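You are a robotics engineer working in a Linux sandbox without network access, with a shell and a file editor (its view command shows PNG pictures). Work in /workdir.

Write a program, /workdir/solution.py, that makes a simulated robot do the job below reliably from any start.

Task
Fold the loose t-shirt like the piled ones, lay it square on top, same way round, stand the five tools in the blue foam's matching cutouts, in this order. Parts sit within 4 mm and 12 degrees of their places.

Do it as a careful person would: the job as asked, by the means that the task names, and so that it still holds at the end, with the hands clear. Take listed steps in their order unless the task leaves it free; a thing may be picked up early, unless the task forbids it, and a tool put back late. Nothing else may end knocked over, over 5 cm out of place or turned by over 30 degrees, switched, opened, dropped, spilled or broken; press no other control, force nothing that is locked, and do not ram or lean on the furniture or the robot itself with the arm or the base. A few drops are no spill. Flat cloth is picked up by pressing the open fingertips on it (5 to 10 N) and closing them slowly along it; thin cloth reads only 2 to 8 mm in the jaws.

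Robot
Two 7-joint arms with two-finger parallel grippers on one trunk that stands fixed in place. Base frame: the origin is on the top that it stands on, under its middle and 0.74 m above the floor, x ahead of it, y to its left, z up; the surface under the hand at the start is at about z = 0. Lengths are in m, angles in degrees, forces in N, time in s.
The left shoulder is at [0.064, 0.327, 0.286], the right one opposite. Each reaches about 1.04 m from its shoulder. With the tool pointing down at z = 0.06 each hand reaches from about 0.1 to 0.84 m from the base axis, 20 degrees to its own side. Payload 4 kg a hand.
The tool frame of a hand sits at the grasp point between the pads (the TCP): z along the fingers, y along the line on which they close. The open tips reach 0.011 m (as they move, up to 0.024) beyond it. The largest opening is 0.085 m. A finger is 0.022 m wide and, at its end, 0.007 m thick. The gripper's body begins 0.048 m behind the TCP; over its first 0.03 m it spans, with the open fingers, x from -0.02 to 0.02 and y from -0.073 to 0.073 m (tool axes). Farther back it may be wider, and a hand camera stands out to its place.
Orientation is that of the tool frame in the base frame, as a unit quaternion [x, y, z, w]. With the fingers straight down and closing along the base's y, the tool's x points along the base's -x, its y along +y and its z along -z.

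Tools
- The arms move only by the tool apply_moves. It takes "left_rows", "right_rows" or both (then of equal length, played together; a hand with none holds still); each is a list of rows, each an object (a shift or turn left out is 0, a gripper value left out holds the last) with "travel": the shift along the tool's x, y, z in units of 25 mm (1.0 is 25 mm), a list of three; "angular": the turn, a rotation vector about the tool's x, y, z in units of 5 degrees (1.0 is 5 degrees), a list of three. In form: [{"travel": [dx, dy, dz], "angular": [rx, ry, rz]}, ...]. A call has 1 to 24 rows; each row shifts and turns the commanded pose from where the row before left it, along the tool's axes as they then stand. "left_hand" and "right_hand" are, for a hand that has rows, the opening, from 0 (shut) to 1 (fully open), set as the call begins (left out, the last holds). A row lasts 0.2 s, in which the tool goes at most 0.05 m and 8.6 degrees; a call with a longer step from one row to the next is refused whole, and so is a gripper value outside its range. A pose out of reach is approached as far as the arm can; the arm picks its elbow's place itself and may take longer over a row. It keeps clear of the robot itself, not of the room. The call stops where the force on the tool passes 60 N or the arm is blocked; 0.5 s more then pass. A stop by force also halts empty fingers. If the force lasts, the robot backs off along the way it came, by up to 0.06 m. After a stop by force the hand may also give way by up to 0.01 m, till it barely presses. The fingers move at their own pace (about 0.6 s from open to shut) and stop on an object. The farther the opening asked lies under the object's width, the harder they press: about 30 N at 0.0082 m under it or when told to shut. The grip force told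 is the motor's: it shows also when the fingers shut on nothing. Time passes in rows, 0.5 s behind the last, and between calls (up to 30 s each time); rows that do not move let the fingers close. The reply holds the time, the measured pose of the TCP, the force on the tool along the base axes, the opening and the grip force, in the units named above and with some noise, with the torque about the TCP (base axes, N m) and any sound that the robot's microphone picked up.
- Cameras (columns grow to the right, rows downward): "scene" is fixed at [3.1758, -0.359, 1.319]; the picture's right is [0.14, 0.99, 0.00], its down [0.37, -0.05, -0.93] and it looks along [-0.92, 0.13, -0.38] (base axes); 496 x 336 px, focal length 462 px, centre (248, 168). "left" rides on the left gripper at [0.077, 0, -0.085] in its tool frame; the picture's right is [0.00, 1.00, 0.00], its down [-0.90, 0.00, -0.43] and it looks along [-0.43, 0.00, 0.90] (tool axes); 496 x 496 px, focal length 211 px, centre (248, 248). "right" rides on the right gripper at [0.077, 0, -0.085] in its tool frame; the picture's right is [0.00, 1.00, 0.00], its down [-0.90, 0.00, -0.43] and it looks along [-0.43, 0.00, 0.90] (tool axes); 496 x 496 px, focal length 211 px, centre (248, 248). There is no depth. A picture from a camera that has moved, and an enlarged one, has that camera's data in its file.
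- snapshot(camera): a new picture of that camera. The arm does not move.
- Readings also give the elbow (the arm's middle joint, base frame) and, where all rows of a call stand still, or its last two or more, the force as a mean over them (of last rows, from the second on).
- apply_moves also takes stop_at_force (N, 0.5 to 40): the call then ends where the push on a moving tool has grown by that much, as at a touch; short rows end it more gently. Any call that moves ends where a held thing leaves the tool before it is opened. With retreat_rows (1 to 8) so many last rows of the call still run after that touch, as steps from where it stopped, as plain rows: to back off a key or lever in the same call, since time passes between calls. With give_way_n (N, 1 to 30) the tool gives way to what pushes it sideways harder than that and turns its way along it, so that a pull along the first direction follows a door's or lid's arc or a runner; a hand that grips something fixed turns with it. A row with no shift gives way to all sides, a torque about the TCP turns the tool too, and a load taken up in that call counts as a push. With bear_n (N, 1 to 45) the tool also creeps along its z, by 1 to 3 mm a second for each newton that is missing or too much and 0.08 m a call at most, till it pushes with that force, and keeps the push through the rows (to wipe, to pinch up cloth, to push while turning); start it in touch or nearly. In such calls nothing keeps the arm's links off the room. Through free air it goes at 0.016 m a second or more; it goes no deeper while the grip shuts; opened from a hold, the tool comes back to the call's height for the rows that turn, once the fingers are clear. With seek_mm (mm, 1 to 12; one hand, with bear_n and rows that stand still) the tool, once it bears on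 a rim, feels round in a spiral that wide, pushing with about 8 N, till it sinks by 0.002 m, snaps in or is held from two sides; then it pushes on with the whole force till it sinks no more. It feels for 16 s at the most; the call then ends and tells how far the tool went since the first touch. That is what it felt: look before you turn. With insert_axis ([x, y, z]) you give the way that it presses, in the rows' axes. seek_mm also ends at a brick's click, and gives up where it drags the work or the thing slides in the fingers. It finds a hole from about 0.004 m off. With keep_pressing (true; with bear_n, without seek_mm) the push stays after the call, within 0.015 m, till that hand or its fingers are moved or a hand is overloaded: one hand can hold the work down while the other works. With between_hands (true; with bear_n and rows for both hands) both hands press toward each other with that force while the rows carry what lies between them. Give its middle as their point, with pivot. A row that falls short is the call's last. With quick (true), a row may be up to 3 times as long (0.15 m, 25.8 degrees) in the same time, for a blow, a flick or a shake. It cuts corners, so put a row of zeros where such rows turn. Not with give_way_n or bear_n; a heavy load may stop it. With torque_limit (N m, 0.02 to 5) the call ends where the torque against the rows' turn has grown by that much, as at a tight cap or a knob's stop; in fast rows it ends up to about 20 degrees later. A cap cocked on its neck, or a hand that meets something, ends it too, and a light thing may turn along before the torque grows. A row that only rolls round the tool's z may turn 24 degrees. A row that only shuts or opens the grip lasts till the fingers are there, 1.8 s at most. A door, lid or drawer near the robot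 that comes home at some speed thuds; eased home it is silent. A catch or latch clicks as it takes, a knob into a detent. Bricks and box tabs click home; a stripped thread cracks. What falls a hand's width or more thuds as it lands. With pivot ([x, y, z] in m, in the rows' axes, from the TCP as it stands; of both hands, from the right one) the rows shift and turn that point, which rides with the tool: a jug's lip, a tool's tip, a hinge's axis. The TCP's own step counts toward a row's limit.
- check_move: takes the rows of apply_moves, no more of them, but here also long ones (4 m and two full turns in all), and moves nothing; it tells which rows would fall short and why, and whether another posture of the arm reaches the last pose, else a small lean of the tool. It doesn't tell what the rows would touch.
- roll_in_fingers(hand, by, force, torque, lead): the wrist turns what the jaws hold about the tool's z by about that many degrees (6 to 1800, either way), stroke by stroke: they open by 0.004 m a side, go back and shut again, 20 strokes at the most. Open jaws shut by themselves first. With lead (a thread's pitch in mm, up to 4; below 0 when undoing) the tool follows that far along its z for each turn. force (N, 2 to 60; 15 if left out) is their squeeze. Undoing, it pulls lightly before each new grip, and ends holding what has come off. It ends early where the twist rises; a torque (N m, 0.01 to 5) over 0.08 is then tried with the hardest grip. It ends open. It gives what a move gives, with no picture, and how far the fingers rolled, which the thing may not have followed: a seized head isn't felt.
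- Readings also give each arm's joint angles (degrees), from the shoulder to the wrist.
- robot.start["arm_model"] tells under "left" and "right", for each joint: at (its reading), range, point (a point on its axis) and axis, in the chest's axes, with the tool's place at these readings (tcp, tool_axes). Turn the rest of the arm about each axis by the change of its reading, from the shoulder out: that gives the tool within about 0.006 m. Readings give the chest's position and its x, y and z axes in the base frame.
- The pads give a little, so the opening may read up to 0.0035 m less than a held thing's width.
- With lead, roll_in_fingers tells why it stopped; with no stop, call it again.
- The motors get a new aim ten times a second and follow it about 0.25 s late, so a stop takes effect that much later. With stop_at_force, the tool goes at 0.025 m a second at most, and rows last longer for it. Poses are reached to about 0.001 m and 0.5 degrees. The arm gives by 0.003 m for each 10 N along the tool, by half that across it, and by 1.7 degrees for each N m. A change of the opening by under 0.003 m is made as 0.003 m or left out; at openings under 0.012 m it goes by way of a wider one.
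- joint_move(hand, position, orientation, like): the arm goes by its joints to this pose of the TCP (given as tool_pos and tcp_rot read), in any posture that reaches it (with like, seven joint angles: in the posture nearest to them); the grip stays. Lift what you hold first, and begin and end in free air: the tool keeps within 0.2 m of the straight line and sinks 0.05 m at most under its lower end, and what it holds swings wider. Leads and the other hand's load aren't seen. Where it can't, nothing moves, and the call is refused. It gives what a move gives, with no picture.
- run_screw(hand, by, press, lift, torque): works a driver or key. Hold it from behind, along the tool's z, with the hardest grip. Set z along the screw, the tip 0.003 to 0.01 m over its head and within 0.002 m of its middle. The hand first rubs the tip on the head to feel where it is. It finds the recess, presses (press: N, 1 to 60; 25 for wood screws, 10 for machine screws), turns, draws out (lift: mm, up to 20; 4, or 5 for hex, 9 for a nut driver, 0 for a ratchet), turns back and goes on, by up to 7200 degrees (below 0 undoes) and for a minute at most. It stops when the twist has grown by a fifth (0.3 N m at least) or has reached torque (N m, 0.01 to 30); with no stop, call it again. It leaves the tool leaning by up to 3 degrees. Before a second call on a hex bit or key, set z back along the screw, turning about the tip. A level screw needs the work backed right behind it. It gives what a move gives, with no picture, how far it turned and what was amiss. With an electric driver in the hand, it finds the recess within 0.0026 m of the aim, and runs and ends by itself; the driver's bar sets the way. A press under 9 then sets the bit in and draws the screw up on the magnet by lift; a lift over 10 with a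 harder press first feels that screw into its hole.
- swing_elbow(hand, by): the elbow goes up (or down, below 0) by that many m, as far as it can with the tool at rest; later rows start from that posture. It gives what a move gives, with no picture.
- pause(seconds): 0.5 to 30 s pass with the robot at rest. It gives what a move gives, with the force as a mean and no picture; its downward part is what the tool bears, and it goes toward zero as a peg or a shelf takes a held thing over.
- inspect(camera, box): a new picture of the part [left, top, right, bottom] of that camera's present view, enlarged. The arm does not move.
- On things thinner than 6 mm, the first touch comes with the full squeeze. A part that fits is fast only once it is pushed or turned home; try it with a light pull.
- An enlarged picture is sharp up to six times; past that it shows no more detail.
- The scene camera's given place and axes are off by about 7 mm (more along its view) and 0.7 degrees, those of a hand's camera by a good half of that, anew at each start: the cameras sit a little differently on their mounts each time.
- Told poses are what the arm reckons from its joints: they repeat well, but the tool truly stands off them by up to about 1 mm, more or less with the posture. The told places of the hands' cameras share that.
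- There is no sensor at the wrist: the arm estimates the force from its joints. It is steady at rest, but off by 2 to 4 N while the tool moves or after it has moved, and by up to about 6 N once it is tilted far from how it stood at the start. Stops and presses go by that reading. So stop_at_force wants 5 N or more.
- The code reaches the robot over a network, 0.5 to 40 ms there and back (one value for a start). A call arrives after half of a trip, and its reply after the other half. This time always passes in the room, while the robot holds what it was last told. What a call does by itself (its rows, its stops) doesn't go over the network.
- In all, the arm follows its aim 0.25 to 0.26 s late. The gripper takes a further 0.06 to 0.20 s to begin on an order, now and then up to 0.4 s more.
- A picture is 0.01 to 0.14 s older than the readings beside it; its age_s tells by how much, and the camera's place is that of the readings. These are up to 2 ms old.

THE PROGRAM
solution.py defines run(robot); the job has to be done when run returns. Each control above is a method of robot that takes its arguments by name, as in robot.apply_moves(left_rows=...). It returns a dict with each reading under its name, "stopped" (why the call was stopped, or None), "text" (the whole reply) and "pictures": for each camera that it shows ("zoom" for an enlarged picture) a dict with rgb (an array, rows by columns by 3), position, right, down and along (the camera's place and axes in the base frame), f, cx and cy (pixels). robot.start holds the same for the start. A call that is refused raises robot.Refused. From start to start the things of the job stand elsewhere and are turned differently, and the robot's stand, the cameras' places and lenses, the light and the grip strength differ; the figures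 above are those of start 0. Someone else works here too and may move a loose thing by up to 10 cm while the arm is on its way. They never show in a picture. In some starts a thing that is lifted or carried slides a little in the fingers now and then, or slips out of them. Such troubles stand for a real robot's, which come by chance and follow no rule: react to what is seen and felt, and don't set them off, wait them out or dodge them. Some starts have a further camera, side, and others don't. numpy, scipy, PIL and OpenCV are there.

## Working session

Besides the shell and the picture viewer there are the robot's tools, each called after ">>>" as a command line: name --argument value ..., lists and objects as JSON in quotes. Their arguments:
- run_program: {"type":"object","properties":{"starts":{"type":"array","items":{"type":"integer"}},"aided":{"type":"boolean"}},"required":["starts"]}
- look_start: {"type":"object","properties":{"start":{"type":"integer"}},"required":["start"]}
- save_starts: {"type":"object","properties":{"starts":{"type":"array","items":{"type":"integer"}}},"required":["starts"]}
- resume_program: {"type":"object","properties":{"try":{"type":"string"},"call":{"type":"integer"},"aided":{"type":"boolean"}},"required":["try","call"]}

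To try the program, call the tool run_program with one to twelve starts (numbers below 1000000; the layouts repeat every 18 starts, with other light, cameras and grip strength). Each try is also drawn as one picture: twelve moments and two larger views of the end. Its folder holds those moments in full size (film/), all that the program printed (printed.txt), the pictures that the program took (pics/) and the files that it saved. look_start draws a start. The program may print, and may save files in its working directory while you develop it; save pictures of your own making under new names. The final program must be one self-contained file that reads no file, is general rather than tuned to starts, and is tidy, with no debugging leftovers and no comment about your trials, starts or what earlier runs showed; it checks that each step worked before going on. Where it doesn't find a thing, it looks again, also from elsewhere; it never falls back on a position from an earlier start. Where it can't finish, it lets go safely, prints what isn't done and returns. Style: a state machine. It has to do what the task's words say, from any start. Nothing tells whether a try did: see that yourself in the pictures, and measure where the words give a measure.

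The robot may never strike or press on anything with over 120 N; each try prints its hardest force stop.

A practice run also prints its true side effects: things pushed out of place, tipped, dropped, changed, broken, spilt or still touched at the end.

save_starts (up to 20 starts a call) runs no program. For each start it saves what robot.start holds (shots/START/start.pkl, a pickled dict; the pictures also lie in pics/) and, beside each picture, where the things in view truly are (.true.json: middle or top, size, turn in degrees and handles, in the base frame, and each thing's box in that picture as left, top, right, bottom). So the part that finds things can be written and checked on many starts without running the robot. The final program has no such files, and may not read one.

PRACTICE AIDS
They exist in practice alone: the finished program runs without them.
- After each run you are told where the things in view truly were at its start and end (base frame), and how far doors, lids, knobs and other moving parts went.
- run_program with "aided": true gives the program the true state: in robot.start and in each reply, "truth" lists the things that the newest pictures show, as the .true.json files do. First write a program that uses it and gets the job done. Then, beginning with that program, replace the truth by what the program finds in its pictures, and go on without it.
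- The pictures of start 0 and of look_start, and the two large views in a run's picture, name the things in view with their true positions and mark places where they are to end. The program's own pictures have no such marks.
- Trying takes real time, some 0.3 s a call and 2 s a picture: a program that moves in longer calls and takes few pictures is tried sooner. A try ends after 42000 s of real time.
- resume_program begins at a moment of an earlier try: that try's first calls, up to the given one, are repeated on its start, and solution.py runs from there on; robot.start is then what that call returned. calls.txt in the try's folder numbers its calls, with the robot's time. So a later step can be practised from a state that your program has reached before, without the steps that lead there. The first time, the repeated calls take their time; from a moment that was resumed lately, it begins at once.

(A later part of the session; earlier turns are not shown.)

```bash
cd /workdir; cat fin/c_tools.py fin/f_scene.py fin/g_push.py
```

```text
# ------------------------------------------------------------------------------------- tools

@dataclass
class Tool:
    name: str
    size: tuple         # length, width and height when it stands
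    grip: float         # how far above its foot the fingertips take it
    parts: list         # (colour, corners over its foot) of convex parts, the most telling first
    marks: tuple = ()   # further colours that show on it

    @property
    def round(self):
        return self.size[0] == self.size[1]

    @property
    def rests(self):
        """The ways it can lie on a level top, standing first."""
        return [turn(r) for r in ([0 * Z, 90 * Y] if self.round else [0 * Z, 90 * Y, 90 * X, 180 * X])]


BUTTON_RADIUS = 0.007
SHACKLE_LEG = prism(0.006, 0.006, 0.003, 0.044, 0.068)
TOOLS = [
    Tool('level', (0.09, 0.018, 0.034), 0.019,
         [('red', prism(0.09, 0.018, 0.002, 0, 0.032)), ('yellow', prism(0.03, 0.008, 0.001, 0.029, 0.034))]),
    Tool('tape', (0.06, 0.05, 0.034), 0.016,
         [('purple', prism(0.06, 0.05, 0.016, 0, 0.033)), ('white', prism(0.026, 0.018, 0.001, 0.033, 0.034))]),
    Tool('jar', (0.044, 0.044, 0.057), 0.028,
         [('green', prism(0.044, 0.044, 0.022, 0.046, 0.057)), ('white', prism(0.042, 0.042, 0.021, 0, 0.046))]),
    Tool('penlight', (0.031, 0.031, 0.072), 0.039,
         [('black', prism(0.024, 0.024, 0.012, 0.016, 0.07)), ('black', prism(0.031, 0.031, 0.0155, 0, 0.016)),
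          ('orange', prism(0.014, 0.014, 0.007, 0.07, 0.072))], ('white',)),
    Tool('padlock', (0.038, 0.022, 0.076), 0.022,
         [('yellow', prism(0.038, 0.022, 0.002, 0, 0.044)), ('white', SHACKLE_LEG + 0.012 * X),
          ('white', SHACKLE_LEG - 0.012 * X), ('white', prism(0.024, 0.006, 0.003, 0.068, 0.076))], ('cloth',)),
]


@dataclass
class Sighting:
    tool: Tool
    centre: np.ndarray
    axes: np.ndarray
    quality: float = 0.0

    @property
    def stands(self):
        return self.axes[2, 2] > 0.9

    @property
    def height(self):
        return abs(self.axes[2]) @ self.tool.size

    @property
    def foot(self):
        return self.centre - Z * self.height / 2

    @property
    def footprint(self):
        """Its place on the table. The fingers close across the width; a tool that lies points with its top."""
        across, along = sorted(np.argsort(abs(self.axes[2]))[:2])
        if along != 2 or self.tool.size[across] > 0.07:
            across, along = along, across
        width = self.tool.size[across]
        corner = width / 2 if self.tool.round and self.stands else 0.0
        return Patch(self.centre, angle_of(self.axes[:, along]), self.tool.size[along], width, corner)

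    def parts(self):
        """The corners of its parts, as far as they rise out of a cutout that it may stand in."""
        lowest = (-np.inf, -np.inf, FOAM_TOP if np.isclose(self.foot[2], FOAM_FLOOR) else 0.0)
        return [np.maximum(self.centre + (corners - Z * self.tool.size[2] / 2) @ self.axes.T, lowest)
                for _, corners in self.tool.parts]


class Match:
    """Scores poses of a tool by how well its drawn parts cover their colours near a patch of the view."""

    def __init__(self, view, tool, patch):
        self.view, self.tool = view, tool
        reach = 0.075 * view.focal / view.position[2]
        middle = patch.reshape(-1, 2).mean(axis=0)
        self.corner = np.maximum(middle - reach, 0).astype(int)
        window = np.s_[self.corner[1]:int(middle[1] + reach), self.corner[0]:int(middle[0] + reach)]
        tones, self.clear = view.tones[window], view.clear[window]
        colours = [colour for colour, _ in tool.parts]
        self.own = colour_mask(tones, colours[0]) & self.clear
        foreign = ~colour_mask(tones, *colours, *tool.marks)
        self.weights = np.array([0] + [1 if colour == colours[0] else 0.5 for colour in colours])
        self.merit = np.zeros((len(colours) + 1,) + foreign.shape, np.float32)
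        for k, colour in enumerate(colours, 1):
            merit = self.own - 1.0 * foreign if colour == colours[0] else colour_mask(tones, colour) / 2 - self.own / 4
            self.merit[k] = cv2.GaussianBlur(merit * self.clear, (0, 0), reach / 100)
        self.patch = cv2.drawContours(np.zeros(foreign.shape, np.uint8), [patch - self.corner], -1, 1, -1) > 0
        self.middle = np.argwhere(self.patch).mean(axis=0)[::-1] + self.corner

    def draw(self, sighting):
        canvas = np.zeros(self.clear.shape, np.uint8)
        parts = sighting.parts()
        toward = (self.view.position - sighting.centre) @ sighting.axes[:, 2]
        for k in np.argsort([corners[:, 2].mean() * toward for _, corners in self.tool.parts]):
            paint_hull(canvas, self.view.pixels(parts[k]) - self.corner, int(k) + 1)
        return canvas

    def score(self, sighting):
        canvas = self.draw(sighting)
        rows, columns = np.nonzero(canvas)
        return self.merit[canvas[rows, columns], rows, columns].sum()

    def fit(self, rest, floor):
        """The best pose for one way of resting on a top at the height floor."""
        def pose(x, y, yaw):
            return Sighting(self.tool, vec(x, y, floor + abs(rest[2]) @ self.tool.size / 2), turn(Z * yaw) @ rest)

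        def on_patch(yaw):
            part = pose(0, 0, yaw).parts()[0].mean(axis=0)
            return np.append((self.view.points(self.middle, part[2]) - part)[:2], yaw)

        yaws = [0] if self.tool.round and rest[2, 2] > 0.9 else np.arange(0, 360, 15)
        best = max(map(on_patch, yaws), key=lambda p: self.score(pose(*p)))
        for step in (1, 0.25):
            simplex = best + np.vstack([np.zeros(3), np.diag([0.004, 0.004, 8]) * step])
            best = minimize(lambda p: -self.score(pose(*p)), best, method='Nelder-Mead',
                            options={'initial_simplex': simplex, 'maxfev': 60}).x
        found = pose(*best)
        canvas = self.draw(found)
        possible = self.weights[canvas[self.clear]].sum() + (self.own & self.patch & (canvas == 0)).sum()
        found.quality = self.score(found) / (possible + 1)
        return found


def find_button(view, tool, rests_at):
    """The standing penlight, known by its orange button in a black ring; its shadow can look like the rest of it."""
    black = colour_mask(view.tones, 'black', 'white').astype(float)     # glare turns it grey
    for contour in outlines(colour_mask(view.tones, 'orange')):
        pixels = contour.reshape(-1, 2)
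        for _, floor in rests_at(view.points(pixels.mean(axis=0), tool.size[2]))[:1]:
            rim = view.points(pixels, floor + tool.size[2])
            middle = rim.mean(axis=0)
            spokes = np.linalg.norm(rim - middle, axis=1, keepdims=True)
            if len(rim) > 12 and (abs(spokes - BUTTON_RADIUS) < 0.002).all():
                ring = view.pixels(middle + (rim - middle) * 0.01 / spokes)
                quality = map_coordinates(black, ring.T[::-1], order=0).mean()
                if quality > 0.6:
                    return Sighting(tool, middle - Z * tool.size[2] / 2, np.eye(3), quality)
    return None


def find_tool(view, tool, rests_at):
    """The best sighting of the tool, or None. rests_at(place) lists the (axes, floor) that it may have there."""
    standing = tool.name == 'penlight' and find_button(view, tool, rests_at)
    if standing:
        return standing
    per_metre = view.focal / view.position[2]
    cloth = opened(closed(colour_mask(view.tones, 'cloth'), 0.008 * per_metre), 0.03 * per_metre)
    mask = colour_mask(view.tones, tool.parts[0][0]) & view.clear & ~cloth
    found = []
    for patch in outlines(opened(closed(mask, 0.011 * per_metre), 0.005 * per_metre)):
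        rim = view.points(patch.reshape(-1, 2), tool.size[2] / 2)
        rests = rests_at(rim.mean(axis=0))
        if rests and 0.0003 < cv2.contourArea(np.float32(rim[:, :2])) < 0.009:
            match = Match(view, tool, patch)
            found += [match.fit(rest, floor) for rest, floor in rests]
    return max((s for s in found if s.quality > 0.42), key=lambda s: s.quality + 0.05 * s.stands, default=None)


# ----------------------------------------------------------------------------------- looking

# Places from which the whole table can be searched, those where things mostly lie first.
STATIONS = [vec(x, y) for x, y in ((0.45, -0.24), (0.45, 0.0), (0.46, 0.56), (0.46, 0.8),
                                   (0.45, 0.28), (0.2, 0.0), (0.16, 0.63), (0.16, 0.86))]
ROBOT_FEET = [MAST, *SHOULDER.values()]


class Scene:
    """What is known about the things on the table, and the ways of looking at them."""

    def __init__(self, rig):
        self.rig = rig
        self.foam = self.pile = self.shirt = None
        self.pile_top = PILE_TOP
        self.sightings = {}

    def obstacles(self, besides=None):
        """(shape, height) of everything known, besides one tool."""
        tools = [(s.footprint, s.foot[2] + s.height) for s in self.sightings.values() if s.tool is not besides]
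        others = [(self.foam.outline, FOAM_TOP), (self.pile, self.pile_top), (self.shirt, 0.06)]
        return tools + [(shape, top) for shape, top in others if shape]

    def foam_leeway(self):
        """(shape, height) of what the foam and the tools in it may take up, should someone move it."""
        outline = self.foam.outline
        tops = [s.foot[2] + s.height for s in self.sightings.values() if outline.distance(s.centre) == 0]
        return Patch(outline.centre, outline.yaw, outline.length + 0.2, outline.width + 0.2, 0.1), max([FOAM_TOP, *tops])

    def look(self, hand, place, z, facing=None, back=0.0, half=None):
        """A view with the fingertips at the height z, and by back short of the place."""
        bearing = azimuth(hand, place)
        facing = bearing if facing is None else handy(hand, place, facing, 360)
        tip = at_height(place - back * heading(facing), z)
        tip += max(0.0, 0.24 - apart(tip, SHOULDER[hand])) * heading(bearing)
        self.rig.withdraw(OTHER[hand])
        self.rig.travel(hand, Pose(tip, facing))
        return self.rig.view(hand, place, half)

    def look_at_foam(self, hand):
        for place in ([self.foam.outline.centre] if self.foam else []) + STATIONS[1::-1] + STATIONS[2:]:
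            rough = find_foam(self.look(hand, place, 0.2, back=0.05))
            if rough and apart(rough.outline.centre, place) > 0.04:
                self.look(hand, rough.outline.centre, 0.2, back=0.05)
            foam = rough and find_foam(self.rig.view(hand, rough.outline.centre, 0.13))
            if foam:
                self.note_foam(foam)
                return foam
        raise Setback('the foam is not in view')

    def note_foam(self, foam):
        """Notes where the foam is; the tools that stand in it have gone along with it."""
        old, self.foam = (self.foam or foam).outline, foam
        turned = turn(Z * wrap(foam.outline.yaw - old.yaw, 180))
        for sighting in self.sightings.values():
            if old.distance(sighting.centre) == 0:
                sighting.centre = foam.outline.centre + turned @ (sighting.centre - old.centre)
                sighting.axes = turned @ sighting.axes

    def calibrate(self, hand):
        """Finds how the hand's camera sits on its mount, from views of the foam from all round."""
        place = self.look_at_foam(hand).outline.centre
        views = [self.look(hand, place, z, azimuth(hand, place) + side, back, 0.16)
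                 for side, z, back in ((-90, 0.15, 0.05), (0, 0.22, 0.0), (90, 0.15, 0.05), (0, 0.13, 0.07))]
        foams = [find_foam(view) for view in views]
        if not all(foams):
            raise Setback('the foam is not in view')
        mount, misfit = fit_mount(views, foams)
        if misfit > 0.0015:
            raise Setback('the views of the foam disagree')
        self.rig.mount[hand] = mount

    def look_at_pile(self):
        """Finds the pile anew: near where it is thought to be, or else anywhere on its side of the table."""
        for place in ([self.pile.centre] * 2 if self.pile else []) + [vec(0.25, 0.73), vec(0.42, 0.6), vec(0.42, 0.35)]:
            facing = 0 if apart(self.rig.tip('left'), place) > 0.03 or not self.pile else 60
            view = self.look('left', place, 0.34, facing)
            with suppress(Setback):
                pile = find_pile(view, place) if self.pile_top == PILE_TOP else find_stack(view, self.pile)
                if pile:
                    self.pile = pile
                    return pile
        raise Setback('the pile is not in view')

    def look_at_shirt(self, place):
        """Looks with both hands, from the two sides of the place."""
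        goals = {hand: Pose(at_height(place + 0.17 * SIDE[hand] * Y, 0.3), 0) for hand in HANDS}
        for hand in sorted(HANDS, key=lambda h: -apart(goals[h].tip, self.rig.tip(OTHER[h]))):
            self.rig.travel(hand, goals[hand])
        self.shirt = Cloth([self.rig.view(hand) for hand in HANDS], place, 0.005, self.pile)
        return self.shirt

    def spot(self, tool, view, place, radius):
        """The tool in this view, if it is within the radius of the place."""
        def rests_at(point):
            if apart(point, place) > radius or not inside(point, TABLE, -0.03):
                return []
            if min(apart(point, foot) for foot in ROBOT_FEET) < 0.12:
                return []
            under = [(self.foam.outline, FOAM_TOP), (self.pile, self.pile_top)]
            floor = max([top for shape, top in under if shape and shape.distance(point) == 0], default=0.0)
            sunk = [(np.eye(3), FOAM_FLOOR)] if floor == FOAM_TOP else []
            return sunk + [(rest, floor) for rest in tool.rests]

        return find_tool(view, tool, rests_at)

    def survey_tools(self):
        for facing in (0, 50):
            for place in STATIONS:
                missing = [tool for tool in TOOLS if tool.name not in self.sightings]
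                if not missing:
                    return
                view = self.look(nearer_hand(place), place, 0.25, facing, back=0.03, half=0.17)
                self.sightings.update({s.tool.name: s for s in (self.spot(t, view, place, 0.2) for t in missing) if s})

    def look_closely(self, rough):
        hand, place = nearer_hand(rough.centre), rough.centre
        facing = None if rough.footprint.corner else handy(hand, place, rough.footprint.yaw)
        view = self.look(hand, place, max(0.14, rough.foot[2] + 0.11), facing, back=0.02, half=0.08)
        return self.spot(rough.tool, view, place, 0.035)

    def locate(self, tool):
        """A close sighting of the tool: where it was last, or else wherever a search finds it."""
        last = self.sightings.get(tool.name)
        found = last and self.look_closely(last)
        places = sorted(STATIONS + [last.centre], key=lambda p: apart(p, last.centre)) if last else STATIONS
        for place in places:
            if found:
                break
            rough = self.spot(tool, self.look(nearer_hand(place), place, 0.25, back=0.03, half=0.19), place, 0.25)
            found = rough and self.look_closely(rough)
        if not found:
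            raise Setback(f'the {tool.name} is not in view')
        self.sightings[tool.name] = found
        return found


# -------------------------------------------------------------------------- sliding the pile

# The left hand pushes the pile with its two open fingers. Places are complex here, and angles in radians.
HEAVY_END = 0.02        # how far the pile's weight lies from its middle, toward the fold
GYRATION = 0.019        # the squared radius of gyration of that weight
HALF_PILE = np.array([FOLDED_LENGTH, FOLDED_WIDTH]) / 2 - 0.004


def flat(point):
    return point[0] + 1j * point[1]


def spatial(place, z=0.0):
    return vec(place.real, place.imag, z)


@dataclass
class Push:
    """An arc, or an array of arcs, for the middle of the pile's weight."""
    place: complex
    yaw: float
    course: float       # in the pile's own frame
    bend: float
    length: float

    def after(self, share):
        turned = self.bend * self.length * share
        chord = self.length * share * np.sinc(turned / (2 * np.pi))
        return self.place + chord * np.exp(1j * (self.yaw + self.course + turned / 2)), self.yaw + turned

    def contact(self):
        """Where and along which normal the fingers push, in the pile's frame; their slant, and their miss."""
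        edge = np.round(self.course / (np.pi / 2)).astype(int) % 4
        normal = edge * np.pi / 2
        slant = wrap(self.course - normal, 2 * np.pi)
        depth = HALF_PILE[edge % 2] + HEAVY_END * np.cos(normal)
        ideal = -(self.bend * GYRATION + depth * np.sin(slant)) / np.cos(slant) - HEAVY_END * np.sin(normal)
        room = HALF_PILE[1 - edge % 2] - 0.055
        along = np.clip(ideal, -room, room)
        return np.exp(1j * normal) * (1j * along - HALF_PILE[edge % 2]) - HEAVY_END, normal, slant, abs(ideal - along)

    def cost(self, region, posts):
        """High if the pile or the fingers would leave the region or meet a post, given as (point, radius)."""
        point, normal, slant, miss = self.contact()
        excess = [miss - 0.022, abs(slant) / 4 - 0.06]
        for share in np.linspace(0, 1, 6):
            place, yaw = self.after(share)
            ahead = np.exp(1j * yaw)
            fingers = [place + ahead * (point + np.exp(1j * normal) * (side - 0.025)) for side in (0.05j, -0.05j)]
            reach = abs(np.mean(fingers, axis=0) - flat(SHOULDER['left']))
            excess += [0.2 - reach, reach - 0.7]
            middle = place - ahead * HEAVY_END
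            corners = [middle + ahead * flat(HALF_PILE * signs) for signs in ((1, 1), (1, -1), (-1, 1), (-1, -1))]
            for spot in fingers + corners:
                excess += [region[0] - spot.real, spot.real - region[1], region[2] - spot.imag, spot.imag - region[3]]
            for post, radius in posts:
                local = (flat(post) - middle) / ahead
                beyond = np.maximum(abs(np.column_stack([local.real, local.imag])) - HALF_PILE, 0)
                excess += [radius - np.hypot(*beyond.T), *(radius + 0.01 - abs(f - flat(post)) for f in fingers)]
        effort = 0.12 + self.length + 0.8 * slant ** 2 + 2 * miss + 0.004 * self.bend ** 2 * self.length
        return effort + 20 * np.maximum(excess, 0).sum(axis=0)


def first_push(pile, goal, slack, region, posts, samples=12000):
    """The first of the up to three pushes that bring the pile most cheaply within slack of the goal."""
    random = np.random.default_rng(0).uniform
    start = flat(pile.centre + HEAVY_END * heading(pile.yaw)), np.radians(pile.yaw)
    plans = []
    for detours in range(3):
        pushes, (place, yaw) = [], (np.full(samples, value) for value in start)
        for _ in range(detours):
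            course = np.floor(random(0, 4, samples)) * np.pi / 2 + random(-0.24, 0.24, samples)
            pushes.append(Push(place, yaw, course, random(-6, 6, samples), random(0.02, 0.35, samples)))
            place, yaw = pushes[-1].after(1)
        shares = random(-1, 1, (3, samples))
        off = shares * np.array(slack)[:, None]
        end_yaw = np.radians(goal.yaw + off[2])
        shift = flat(goal.centre) + flat(off) + HEAVY_END * np.exp(1j * end_yaw) - place
        turned = wrap(end_yaw - yaw, 2 * np.pi)
        length = abs(shift) / np.sinc(turned / (2 * np.pi))
        pushes.append(Push(place, yaw, np.angle(shift) - yaw - turned / 2, turned / length, length))
        costs = sum(push.cost(region, posts) for push in pushes) + 0.06 * (shares ** 2).sum(axis=0)
        best = np.argmin(costs)
        plans.append((costs[best], Push(*(field[best] for field in vars(pushes[0]).values()))))
    cost, push = min(plans, key=lambda plan: plan[0])
    if cost > 4:
        raise Setback('there is no free way for the pile')
    return push


def make_push(rig, push):
    """Makes the push; gives the place and yaw that the pile should have then."""
    point, normal, _, _ = push.contact()

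    def pose(share, back, z, step=LONG_STEP):
        place, yaw = push.after(share)
        tip = place + np.exp(1j * yaw) * (point - np.exp(1j * normal) * (back + 0.011))
        z += 0.003 + fingertip_reach(WIDE_OPEN) - TCP_TO_TIP
        return Pose(spatial(tip, z), np.degrees(yaw + normal), step=step)

    halfway = pose(0.5, 0, 0)
    flip = handy('left', halfway.tip, halfway.facing) - halfway.facing

    def leg(*arguments):
        goal = pose(*arguments)
        return {'left': replace(goal, facing=goal.facing + flip)}

    rig.travel('left', leg(0, 0.025, SAFE_HEIGHT)['left'])
    rig.move(leg(0, 0.025, 0.085))
    if rig.move(leg(0, 0.025, 0, 0.005), touch=9):
        raise Setback('the fingers came down on something beside the pile')
    shares = np.linspace(0, 1, int(push.length / 0.028) + 2)[1:]
    rig.move(leg(0, 0, 0, 0.0125), *(leg(share, 0, 0, 0.03) for share in shares),
             leg(1, 0.02, 0, 0.03), leg(1, 0.02, SAFE_HEIGHT))
    place, yaw = push.after(1)
    return spatial(place - HEAVY_END * np.exp(1j * yaw)), np.degrees(yaw)


def slide_pile(scene, goal, slack, region):
    """Looks and pushes by turns till the pile is at the goal, give or take about slack (x, y, yaw)."""
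    posts = [(MAST, 0.06), (SHOULDER['left'], 0.075)]
    posts += [(s.centre, s.footprint.length / 2 + 0.015) for s in scene.sightings.values()]
    for _ in range(8):
        pile = scene.look_at_pile()
        off = np.append((pile.centre - goal.centre)[:2], wrap(pile.yaw - goal.yaw))
        if (abs(off) < 1.4 * np.array(slack)).all():
            return
        pile.centre, pile.yaw = make_push(scene.rig, first_push(pile, goal, slack, region, posts))
    raise Setback('the pushes do not bring the pile to its place')
```

```bash
cd /workdir; cat fin/h_toolwork.py; cat dev/wrap.py dev/x2.py; cat /tmp/L.py /tmp/ed.py; cat dev/sh.py
```

```text
# ---------------------------------------------------------------------------- handling tools

PARKING = {'left': [vec(0.555, 0.94), vec(0.555, 0.87), vec(0.5, 0.965)],
           'right': [vec(0.53, -0.36), vec(0.42, -0.36), vec(0.32, -0.36)]}
PAD_TO_TIP, FINGER_PLAY, CARRY_CLEARANCE = 0.012, 0.014, 0.018
SEARCH_PATTERN = [(0, 0), (2.2, 0), (-2.2, 0), (0, 2), (0, -2), (4.4, 0), (-4.4, 0), (6.6, 0), (-6.6, 0), (0, 0)]  # mm


@dataclass
class Grasp:
    """How a hand holds a tool."""
    hand: str
    sighting: Sighting
    width: float        # between the pads
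    pad: float          # height of the pads' middle over the tool's foot
    tilt: float         # lean of the fingers toward where the camera faces

    def pose(self, foot, facing, step=LONG_STEP):
        lean = self.tilt * heading(facing)
        return Pose(foot + Z * self.pad + PAD_TO_TIP * hand_axes(facing, lean)[:, 2], facing, lean, step)

    def foot(self, pose):
        return pose.tip - self.pose(vec(0, 0), pose.facing).tip

    def room(self, foot, facing, obstacles):
        """How far the open fingers stay from the obstacles."""
        pose, half = self.pose(foot, facing), (self.width + FINGER_PLAY) / 2
        fingers = np.vstack([block((-0.011, 0.011), (-half - 0.008, half + 0.008), (0,)),
                             block((-0.017, 0.017), (-half - 0.022, half + 0.022), (-0.04,))])
        points = pose.tip + fingers @ hand_axes(facing, pose.lean).T
        return min(np.maximum(shape.distance(points), points[:, 2] - top).min() for shape, top in obstacles)


def route(hand, start, goal, radius, obstacles):
    """Close points along a low way between two places, each at the height of what has to be cleared there."""
    def heights(points):
        ramps = [top - 2 * np.maximum(shape.distance(points) - radius, 0) for shape, top in obstacles]
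        return np.maximum(np.max(ramps, axis=0), 0)

    def ways(vias, count):
        share = np.linspace(0, 1, count)[:, None]
        vias = vias[:, None]
        return np.concatenate([start + share * (vias - start), vias + share * (goal - vias)], axis=1) * (1, 1, 0)

    vias = np.vstack([(start + goal) / 2, block(np.arange(0.22, 0.58, 0.035), np.arange(-0.36, 0.97, 0.035), (0,))])
    points = ways(vias, 40)
    reach = np.linalg.norm((points - SHOULDER[hand])[..., :2], axis=2)
    toll = 1 + 60 * heights(points) + 2000 * np.maximum(0.26 - reach, 0) + 300 * np.maximum(reach - 0.7, 0)
    best = np.argmin((np.linalg.norm(np.diff(points, axis=1), axis=2) * toll[:, 1:]).sum(axis=1))
    points = ways(vias[best:best + 1], 200)[0]
    points[:, 2] = heights(points)
    return points


class ToolWork:
    """Picking up, carrying and setting down the tools."""

    def __init__(self, scene):
        self.scene, self.rig = scene, scene.rig
        self.grasp = None

    def best_facing(self, grasp, foot, yaw):
        """The facing that leaves the fingers most room, for a tool that has this yaw or is round."""
        obstacles, bearing = self.scene.obstacles(grasp.sighting.tool), azimuth(grasp.hand, foot)

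        def merit(off):
            strain = arm_angles(grasp.hand, foot + 0.06 * Z, grasp.tilt * np.cos(np.radians(off)))[3]
            return min(grasp.room(foot, bearing + off, obstacles), 0.012) - 0.00003 * abs(off) - 0.002 * strain

        if grasp.sighting.footprint.corner:
            return bearing + max(range(-90, 91, 10), key=merit)
        return bearing + max((off for off in wrap(yaw - bearing + np.array([0, 180])) if abs(off) < 130), key=merit)

    def pick(self, sighting, tilt=0.0, facing=None):
        hand, foot, width = nearer_hand(sighting.centre), sighting.foot, sighting.footprint.width
        pad = sighting.tool.grip + PAD_TO_TIP if sighting.stands else max(0.019, sighting.height / 2)
        grasp = Grasp(hand, sighting, width, pad, tilt)
        facing = self.best_facing(grasp, foot, sighting.footprint.yaw) if facing is None else facing
        over = foot + Z * (sighting.height - pad + 0.025)
        self.rig.move({hand: grasp.pose(at_height(foot, max(over[2], 0.1)), facing)}, {hand: grasp.pose(over, facing)},
                      fingers=width + FINGER_PLAY)
        touched = self.rig.move({hand: grasp.pose(foot, facing, 0.005)}, touch=8)
        if touched and grasp.foot(self.rig.pose(hand))[2] > foot[2] + 0.006:
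            raise Setback(f'the fingers came down on something at the {sighting.tool.name}')
        self.rig.stay([hand], fingers=0)
        if not -0.011 < self.rig.gap(hand) - width < 0.004:
            raise Setback(f'the {sighting.tool.name} is not in the fingers')
        self.grasp = grasp

    def check_hold(self):
        if self.rig.gap(self.grasp.hand) < self.grasp.width - 0.012:
            raise Setback(f'the {self.grasp.sighting.tool.name} has slipped out')

    def carry(self, goal, facing, *further_obstacles):
        """Takes the held tool to over the goal, as low as the things on the way allow."""
        grasp, start = self.grasp, self.rig.pose(self.grasp.hand)
        radius = max(np.hypot(grasp.sighting.footprint.length, grasp.width) / 2, grasp.width / 2 + 0.02) + 0.008
        obstacles = [*self.scene.obstacles(grasp.sighting.tool), *further_obstacles]
        points = route(grasp.hand, grasp.foot(start), goal, radius, obstacles) + Z * CARRY_CLEARANCE
        points = np.vstack([grasp.foot(start), points])
        gone = np.append(0, np.cumsum(np.linalg.norm(np.diff(points, axis=0), axis=1)))
        shares = np.linspace(0, 1, int(gone[-1] / 0.022) + 2)[1:]
        feet = np.array([np.interp(shares * gone[-1], gone, column) for column in points.T]).T
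        turning = np.clip((shares * gone[-1] - gone[1]) / (gone[-1] - gone[1] + 1e-9), 0, 1)
        self.rig.move(*({grasp.hand: grasp.pose(foot, start.facing + share * (facing - start.facing), 0.025)}
                        for foot, share in zip(feet, turning)))
        self.check_hold()

    def feel_down(self, foot, facing):
        """Lowers the held tool till it touches; gives the height that its foot should have then."""
        hand = self.grasp.hand
        over = at_height(foot, self.grasp.foot(self.rig.pose(hand))[2])
        self.rig.move({hand: self.grasp.pose(over, facing)})
        self.rig.move({hand: self.grasp.pose(over, facing)},
                      {hand: self.grasp.pose(foot - 0.006 * Z, facing, 0.004)}, touch=6)
        self.check_hold()
        return self.grasp.foot(self.rig.pose(hand))[2]

    def release(self):
        """Opens the fingers a little and draws them off; notes where the tool should be now."""
        grasp, self.grasp = self.grasp, None
        pose, old = self.rig.pose(grasp.hand), grasp.sighting
        axes = turn(Z * (pose.facing - old.footprint.yaw)) @ old.axes
        self.scene.sightings[old.tool.name] = Sighting(old.tool, grasp.foot(pose) + Z * old.height / 2, axes)
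        self.rig.stay([grasp.hand], fingers=max(self.rig.gap(grasp.hand), grasp.width - 0.007) + FINGER_PLAY)
        back = pose.tip - 0.055 * hand_axes(pose.facing, pose.lean)[:, 2]
        self.rig.move({grasp.hand: replace(pose, tip=back)}, {grasp.hand: Pose(at_height(back, SAFE_HEIGHT))})

    def set_down(self, place, facing, *further_obstacles):
        self.carry(place, facing, *further_obstacles)
        self.feel_down(place, facing)
        self.release()

    def free_place(self, hand, tool, reaches, lane=(0.0,)):
        """The place at one of these reaches with most room, also at the distances lane outward from it."""
        bearings, obstacles = np.arange(-60, 61, 5), [*self.scene.obstacles(tool), self.scene.foam_leeway()]
        places = [at_height(SHOULDER[hand], 0) + reach * heading(bearing) for reach in reaches for bearing in bearings]

        def merit(place):
            points = place + np.outer(lane, heading(azimuth(hand, place)))
            room = min(shape.distance(points).min() for shape, _ in obstacles)
            return min(room, 0.1) - 0.05 * apart(place, self.rig.tip(hand))

        return max((place for place in places if inside(place, TABLE, 0.06) and nearer_hand(place) == hand), key=merit)

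    def put_aside(self):
        """Gets rid of a held tool, or notes where it has slipped out."""
        grasp = self.grasp
        try:
            self.check_hold()
            place = self.free_place(grasp.hand, grasp.sighting.tool, (0.4, 0.45, 0.5, 0.55))
            self.set_down(place, azimuth(grasp.hand, place), self.scene.foam_leeway())
        finally:
            if self.grasp:
                self.release()

    def upright(self, tool):
        """Locates the tool and sees that it stands on the table: if it lies, it is tipped up in a free place."""
        for _ in range(6):
            sighting = self.scene.locate(tool)
            if sighting.stands and self.scene.foam.outline.distance(sighting.centre) > 0:
                return sighting
            hand, yaw = nearer_hand(sighting.centre), sighting.footprint.yaw
            place = self.free_place(hand, tool, (0.54,), np.arange(-0.16, 0.11, 0.02))
            bearing = azimuth(hand, place)
            if not sighting.stands and apart(sighting.centre, place) < 0.03 and abs(wrap(yaw - bearing)) < 25:
                self.tip_up(sighting, handy(hand, place, yaw, 360))
                continue
            self.pick(sighting, self.tilt_for(hand, sighting.centre))
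            self.set_down(place, handy(hand, place, self.rig.pose(hand).facing + bearing - yaw, 360))
        raise Setback(f'the {tool.name} does not come to stand')

    def tip_up(self, sighting, facing):
        """Turns the end of the tool that points away from the arm upward."""
        self.pick(sighting, -30, facing)
        grasp, half = self.grasp, sighting.footprint.length / 2
        high = np.hypot(half, sighting.height / 2) + CARRY_CLEARANCE
        self.rig.move(*({grasp.hand: replace(grasp, pad=high, tilt=tilt).pose(sighting.foot, facing, 0.02)}
                        for tilt in np.linspace(-30, 60, 14)))
        raised = turn(90 * np.cross(heading(facing), Z)) @ sighting.axes
        self.grasp = replace(grasp, sighting=replace(sighting, axes=raised), pad=max(half, 0.019), tilt=60)
        self.feel_down(sighting.foot, facing)
        self.release()

    @staticmethod
    def tilt_for(hand, *places):
        return max(0.0, *(least_tilt(hand, at_height(place, 0.06)) for place in places))

    def is_parked(self, tool):
        sighting = self.scene.sightings.get(tool.name)
        return sighting and any(apart(sighting.centre, place) < 0.012 for place in PARKING[nearer_hand(sighting.centre)])

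    def park(self, tool):
        """Stands the tool at the table's edge, out of the shirt's way."""
        sighting = self.upright(tool)
        hand, obstacles = nearer_hand(sighting.centre), self.scene.obstacles(tool)

        def room(place):
            ends = place + np.outer((-0.5, 0, 0.5), X * (tool.size[0] - tool.size[1]))
            return min(0.022, min(shape.distance(ends).min() for shape, _ in obstacles) - tool.size[1] / 2)

        place = max(PARKING[hand], key=room)
        if room(place) < 0.012:
            raise Setback(f'there is no room to park the {tool.name}')
        self.pick(sighting, self.tilt_for(hand, sighting.centre, place))
        self.set_down(place, azimuth(hand, place) if self.grasp.tilt else 0)
        if not self.scene.locate(tool).stands:
            self.upright(tool)

    def check_foam(self, hand):
        if self.scene.foam.has_moved(self.rig.view(hand)):
            raise Setback('the foam has moved')

    def seat(self, cutout, facing):
        """Lowers the held tool to its cutout's floor. If it has shifted in the fingers, it is tried a bit aside."""
        hand, touches = self.grasp.hand, []
        for along, across in SEARCH_PATTERN:
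            self.check_foam(hand)
            foot = at_height(cutout.centre + turn(Z * facing) @ vec(along, across) / 1000, FOAM_FLOOR)
            height = self.feel_down(foot, facing)
            if height < FOAM_TOP - 0.004 or any(height < higher - 0.009 for higher in touches):
                return self.check_foam(hand)
            touches.append(height)
            self.rig.move({hand: self.grasp.pose(at_height(foot, max(touches) + CARRY_CLEARANCE), facing, 0.02)})
        raise Setback(f'the {self.grasp.sighting.tool.name} does not go into its cutout')

    def insert(self, tool):
        """Stands the tool in its cutout, and looks whether it stays there."""
        hand = nearer_hand(self.upright(tool).centre)
        cutout = self.scene.look_at_foam(hand).cutouts.get(tool.name)
        if not cutout:
            raise Setback(f'the cutout for the {tool.name} is not in view')
        sighting = self.upright(tool)
        if nearer_hand(sighting.centre) != hand:
            raise Setback(f'the {tool.name} has moved')
        self.pick(sighting, self.tilt_for(hand, sighting.centre))
        facing = self.best_facing(self.grasp, at_height(cutout.centre, FOAM_FLOOR), cutout.yaw)
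        self.carry(cutout.centre, facing, self.scene.foam_leeway())
        self.seat(cutout, facing)
        self.release()
        sighting = self.scene.locate(tool)
        askew = 0 if tool.round else wrap(sighting.footprint.yaw - cutout.yaw, 180)
        if not sighting.stands or apart(sighting.centre, cutout.centre) > 0.005 or abs(askew) > 10:
            raise Setback(f'the {tool.name} does not stand in its cutout')

    def drag_foam(self, goal, hand='right'):
        """Slides the foam to the goal, holding it by the wall between the level's slot and its edge."""
        for _ in range(4):
            foam = self.scene.look_at_foam(hand)
            outline, slot = foam.outline, foam.cutouts.get('level')
            turned = wrap(goal.yaw - outline.yaw, 180)
            if apart(outline.centre, goal.centre) < 0.006 and abs(turned) < 4:
                return
            if not slot:
                raise Setback('the slot by which the foam is held is not in view')
            aside = outline.local(slot.centre)[1]
            wall = (outline.width - slot.width) / 2 - abs(aside)
            grip = slot.centre + np.sign(aside) * (slot.width + wall) / 2 * heading(outline.yaw + 90)
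            facing, low = handy(hand, grip, outline.yaw), FOAM_FLOOR + 0.0035

            def at(point, z, step, yaw=0.0):
                return {hand: Pose(at_height(point, z), facing + yaw, 0 * Z, step)}

            self.rig.move(at(grip, 0.1, LONG_STEP), at(grip, FOAM_TOP + 0.015, LONG_STEP), fingers=wall + 0.012)
            if self.rig.move(at(grip, FOAM_TOP + 0.015, LONG_STEP), at(grip, low, 0.005), touch=8):
                raise Setback('the fingers came down on the foam')
            self.rig.stay([hand], fingers=wall - 0.005)
            if self.rig.squeeze(hand) < 5:
                raise Setback('the foam is not in the fingers')
            self.rig.move(at(goal.centre + turn(Z * turned) @ (grip - outline.centre), low, 0.02, turned))
            self.rig.stay([hand], fingers=wall + 0.012)
            self.rig.rise([hand])
        raise Setback('the foam does not come to its place')




# ===== development wrapper
import json as _json, pickle as _pickle, time as _time, traceback as _tb
np.set_printoptions(precision=4, suppress=True, linewidth=200)
_T0 = _time.time(); D = {'n': 0, 'truth': {}, 'state': '', 'k': 0}
def log(*a): print(*a, file=open('log.txt', 'a'), flush=True)
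_call = Rig.call
def _logged_call(self, control, **a):
    D['n'] += 1
    r = _call(self, control, **a)
    D['fresh'] = r.get('truth') or []
    folded = sorted([t for t in D['fresh'] if t['name'].startswith('folded')], key=lambda t: -t['centre'][2])
    if folded: D['slabs'] = folded
    for t in D['fresh']:
        o = D['truth'].get(t['name']); g = D['job'].tools.grasp
        if o and 'shirt' not in t['name'] and apart(o['centre'], t['centre']) > .008 and not (g and g.sighting.tool.name in t['name']): log('   MOVED', t['name'], o['centre'], t['centre'], t.get('tilt'))
        D['truth'][t['name']] = t
    if control not in ('snapshot', 'inspect'):
        hs = [h for h in HANDS if h + '_rows' in a or a.get('hand') == h]
        log(f"[{D['n']}] {control[:5]} t={r['t']} real={_time.time()-_T0:.0f}", {k: v for k, v in a.items() if k in ('bear_n', 'stop_at_force')} or '',
            *[f"| {h[0]} {self.tip(h)} f{self.pose(h).facing:.0f} g{self.gap(h)*1000:.1f} F{r[h+'_contact_force']} gf{self.squeeze(h)} q{np.round(r[h+'_joint angles']).astype(int)}" for h in hs], r['stopped'] or '')
        if 'short' in r['text'] or 'thud' in r['text']: log('   TEXT', [l for l in r['text'].split('\n') if 'short' in l or 'thud' in l])
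    elif a['camera'] in HANDS:
        p = r['pictures'].get('zoom') or r['pictures'][a['camera']]; h = a['camera']; D['last'] = (p, h)
        name = f"v{D['n']:03d}{h[0]}"
        _json.dump({'truth': D['fresh'], 'pos': self.frame(h)[0].tolist(), 'rot': self.frame(h)[1].tolist(), 'gap': self.gap(h), 'mount': self.mount[h].tolist(), 'tint': np.array(self.tint.get(h, Z)).tolist(), 'state': D['state'], 'cam': {k: np.array(v).tolist() for k, v in p.items() if k != 'rgb'}}, open(name + '.json', 'w'))
        cv2.imwrite(name + '.png', np.asarray(p['rgb'])[..., ::-1])
    return r
Rig.call = _logged_call
def watch(rig, name, c=(.4, .25, .15), r=.6):
    p = rig.robot.start['pictures']['scene']
    if not 1 < p['position'][0] < 4: return
    d = np.array(c) - p['position']; z = d @ p['along']; u = (p['cx'] + p['f'] * (d @ p['right']) / z, p['cy'] + p['f'] * (d @ p['down']) / z)
    k = p['f'] * r / np.linalg.norm(d); H, W = p['rgb'].shape[:2]
    q = rig.call('inspect', camera='scene', box=[int(v) for v in (max(0, u[0]-k), max(0, u[1]-k*.68), min(W, u[0]+k), min(H, u[1]+k*.68))])['pictures']['zoom']
    cv2.imwrite(name + '.png', np.asarray(q['rgb'])[..., ::-1])
def spy(cls, name, after):
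    f = getattr(cls, name)
    def g(self, *a, **k):
        r = f(self, *a, **k)
        try: after(self, r, *a)
        except Exception: log('spy failed', name, _tb.format_exc())
        return r
    setattr(cls, name, g)
def _true(name): return ([t for t in D['fresh'] if name in t['name']] or [None])[0]
def _spot(self, r, tool, view, place, radius):
    t = _true(tool.name)
    if r or radius < .1: log('   spot', tool.name, f"v{D['n']:03d}", r and (r.centre, 'q', round(r.quality, 2), 'stands' if r.stands else r.axes[2]), t and ('err', r and ((r.centre - t['centre']) * 1000).round(1), r and round(wrap(r.footprint.yaw - t['yaw'], 180), 1), 'tilt', t.get('tilt')))
spy(Scene, 'spot', _spot)
spy(Scene, 'calibrate', lambda s, r, h: log('   mount', h, s.rig.mount[h]))
spy(Scene, 'look_at_foam', lambda s, r, h: log('   foam', r.outline.centre, round(r.outline.yaw, 1), {n: c.centre[:2] for n, c in r.cutouts.items()}, _true('foam') and (_true('foam')['centre'], _true('foam')['yaw'])))
spy(Scene, 'look_at_pile', lambda s, r: log('   pile', f"v{D['n']:03d}", r.centre, round(r.yaw, 1), round(r.length, 3), round(r.width, 3), [(t['centre'], t['yaw']) for t in D.get('slabs', [])]))
spy(Scene, 'look_at_shirt', lambda s, r, p: log('   SHIRT', f"v{D['n']:03d}", {k: v for k, v in D['truth'].get('crew t-shirt', {}).items() if k not in ('box', 'name')}))
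_make_push = make_push
def make_push(rig, p):
    r = _make_push(rig, p); log('   PUSH', np.round([p.place.real, p.place.imag, p.yaw, p.course, p.bend, p.length], 3), 'expected', r[0], round(r[1], 1)); return r
spy(Foam, 'has_moved', lambda s, r, v: log('   foam moved?', f"v{D['n']:03d}", r))
spy(Cloth, 'has_moved', lambda s, r, v, p: log('   shirt moved?', f"v{D['n']:03d}", r))
spy(ToolWork, 'feel_down', lambda s, r, *a: log('   touch', round(r, 4)))
spy(Cloth, 'collar', lambda s, r: log('   collar', r))
spy(Folding, 'look_at_half', lambda s, r: log('   half', r, 'hem', s.hem_depth))
def _state(name):
    f = getattr(Job, name)
    def g(self):
        D['state'] = name; log('STATE', name, 'call', D['n'])
        if name in SKIP: return
        try: f(self)
        except Setback as e: log('SETBACK', name, e); raise
        finally:
            if name in AFTER: AFTER[name](self)
    setattr(Job, name, g)
SKIP, AFTER = set(), {}
for _n in Job.STATES: _state(_n)
def variant(key): pass
def run(robot):
    key = KEYS.get(tuple(np.round(robot.start['left_tool_pos'], 3))); log('START', key); variant(key)
    job = Job(robot); D['job'] = job
    try: job.run()
    except Exception: log(_tb.format_exc()); print('CRASH', _tb.format_exc()[-200:])
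def shirt_log(tag): log('   T', tag, {k: v for k, v in D['truth'].get('crew t-shirt', {}).items() if k not in ('box', 'name')})
def variant(key):
    global FOLD_GRIP, FOLD_STRETCH
    if key in (2, 5): SKIP.update(['spread','halve','lay_on_pile','check_fold','fetch_pile','return_pile'])
    FOLD_GRIP, FOLD_STRETCH = {0:(.018,.003),1:(.012,.003),3:(.03,.003),4:(.018,-.005),7:(.018,.012),9:(.03,.012),13:(.012,-.005),14:(.03,-.005),43:(.04,.003),187:(.012,.012)}.get(key,(.018,.003))
    log('VAR', FOLD_GRIP, FOLD_STRETCH)
def _draped(s, r, *a):
    D['k'] += 1; shirt_log(f"{D['state']} {D['k']}")
    c = np.mean([s.rig.tip(h) for h in HANDS], axis=0)
    if D['state'] == 'lay_on_pile' and c[1] > .2: watch(s.rig, f"w{D['k']:02d}", (c[0], c[1], c[2] * .6), .3 + c[2] / 2)
spy(Folding, 'drape', _draped)
def oblique(job, tag='o'):
    p = job.scene.pile; rig = job.rig
    watch(rig, 'w' + tag, at_height(p.centre, .05), .3)
    for k, (hand, tip, f) in enumerate((('left', p.centre + .12 * heading(p.yaw + 90) + .14 * Z, p.yaw + 90), ('left', p.centre + .2 * heading(p.yaw) + .14 * Z, p.yaw))):
        with suppress(Setback):
            rig.travel(hand, Pose(tip, handy(hand, tip, f, 360))); rig.view(hand); log('   oblique', f"v{D['n']:03d}")
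    shirt_log('packet'); log('   slabs', D.get('slabs'))
AFTER['check_fold'] = lambda job: None if 'check_fold' in SKIP else oblique(job)
AFTER['retire'] = lambda job: (watch(job.rig, 'wend', (.25, .74, .05), .3), shirt_log('end'))
import sys,json,cv2,numpy as np,glob,importlib.util,types
sys.path.insert(0,'/workdir/dev')
from vis import W,tile,lab
S=types.ModuleType('S'); sys.modules['S']=S
exec(compile(''.join(open(f).read() for f in sorted(glob.glob('/workdir/fin/?_*.py'))),'fin','exec'),S.__dict__)
np.set_printoptions(precision=4,suppress=True,linewidth=200)
def J(p): return json.load(open(p+'.json'))
def V(p,mount=None,tint=None):
    j=J(p); cam={k:np.array(v) for k,v in j['cam'].items()}; cam['rgb']=cv2.imread(p+'.png')[...,::-1]
    v=S.View(cam,np.array(j['pos']),np.array(j['rot']),j['gap'],np.array(j['mount'] if mount is None else mount),np.array(j['tint'] if tint is None else tint)); v.truth=j['truth']; v.name=p.split('runs/')[-1].replace('_start','_'); v.state=j['state']
    return v
def P(run,n): return glob.glob(f'/workdir/runs/{run.replace("_","_start")}/v{n:03d}?.png')[0][:-4]
def show(ims,n,out='a'): W('/workdir/v/'+out+'.png',tile(ims,n))
def u8(a): return np.clip(a,0,255).astype(np.uint8).copy()

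def sub(f,a,b):
    p=f if f[0]=='/' else '/workdir/fin/'+f; s=open(p).read(); assert s.count(a)==1,(f,s.count(a),a); open(p,'w').write(s.replace(a,b))
def between(f,a,b,new):
    p=f if f[0]=='/' else '/workdir/fin/'+f; s=open(p).read(); assert s.count(a)==1,(f,s.count(a),a); i=s.index(a); j=s.index(b,i+1) if b else len(s); open(p,'w').write(s[:i]+new+s[j:])
import sys,cv2,numpy as np,os
sys.path.insert(0,'/workdir/dev')
from vis import *
# usage: sh.py out ncols scale files...
out,n,sc=sys.argv[1],int(sys.argv[2]),float(sys.argv[3]); ims=[]
for f in sys.argv[4:]:
    if not os.path.exists(f): continue
    im=cv2.imread(f)[...,::-1]; im=cv2.resize(im,None,fx=sc,fy=sc,interpolation=cv2.INTER_AREA if sc<1 else cv2.INTER_CUBIC)
    ims.append(lab(im,f.replace('runs/','').replace('.png','').replace('_start','_')))
W('/workdir/v/'+out+'.png',tile(ims,n))
```

```bash
cd /workdir; ls runs/015_start0 | head -80 | tr '\n' ' '; python3 dev/sh.py a 4 0.8 runs/015_start{0,3,4,7,9}/{w08,w09,wo,wend}.png; python3 -c "
import cv2; print(cv2.imread('/workdir/v/a.png').shape)"
```

```text
calls.txt film film.png log.txt pics printed.txt solution.py v003l.json v003l.png v006r.json v006r.png v009l.json v009l.png v011l.json v011l.png v012l.json v012l.png v013l.json v013l.png v015l.json v015l.png v016l.json v016l.png v018l.json v018l.png v019l.json v019l.png v021l.json v021l.png v022l.json v022l.png v024l.json v024l.png v025l.json v025l.png v030r.json v030r.png v031r.json v031r.png v032r.json v032r.png v034r.json v034r.png v035r.json v035r.png v037r.json v037r.png v038r.json v038r.png v041r.json v041r.png v042r.json v042r.png v044r.json v044r.png v045r.json v045r.png v047r.json v047r.png v048r.json v048r.png v049r.json v049r.png v051r.json v051r.png v052r.json v052r.png v054r.json v054r.png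 v055r.json v055r.png v058l.json v058l.png v059l.json v059l.png v061l.json v061l.png v065l.json v065l.png v066r.json (1345, 1588, 3)
```

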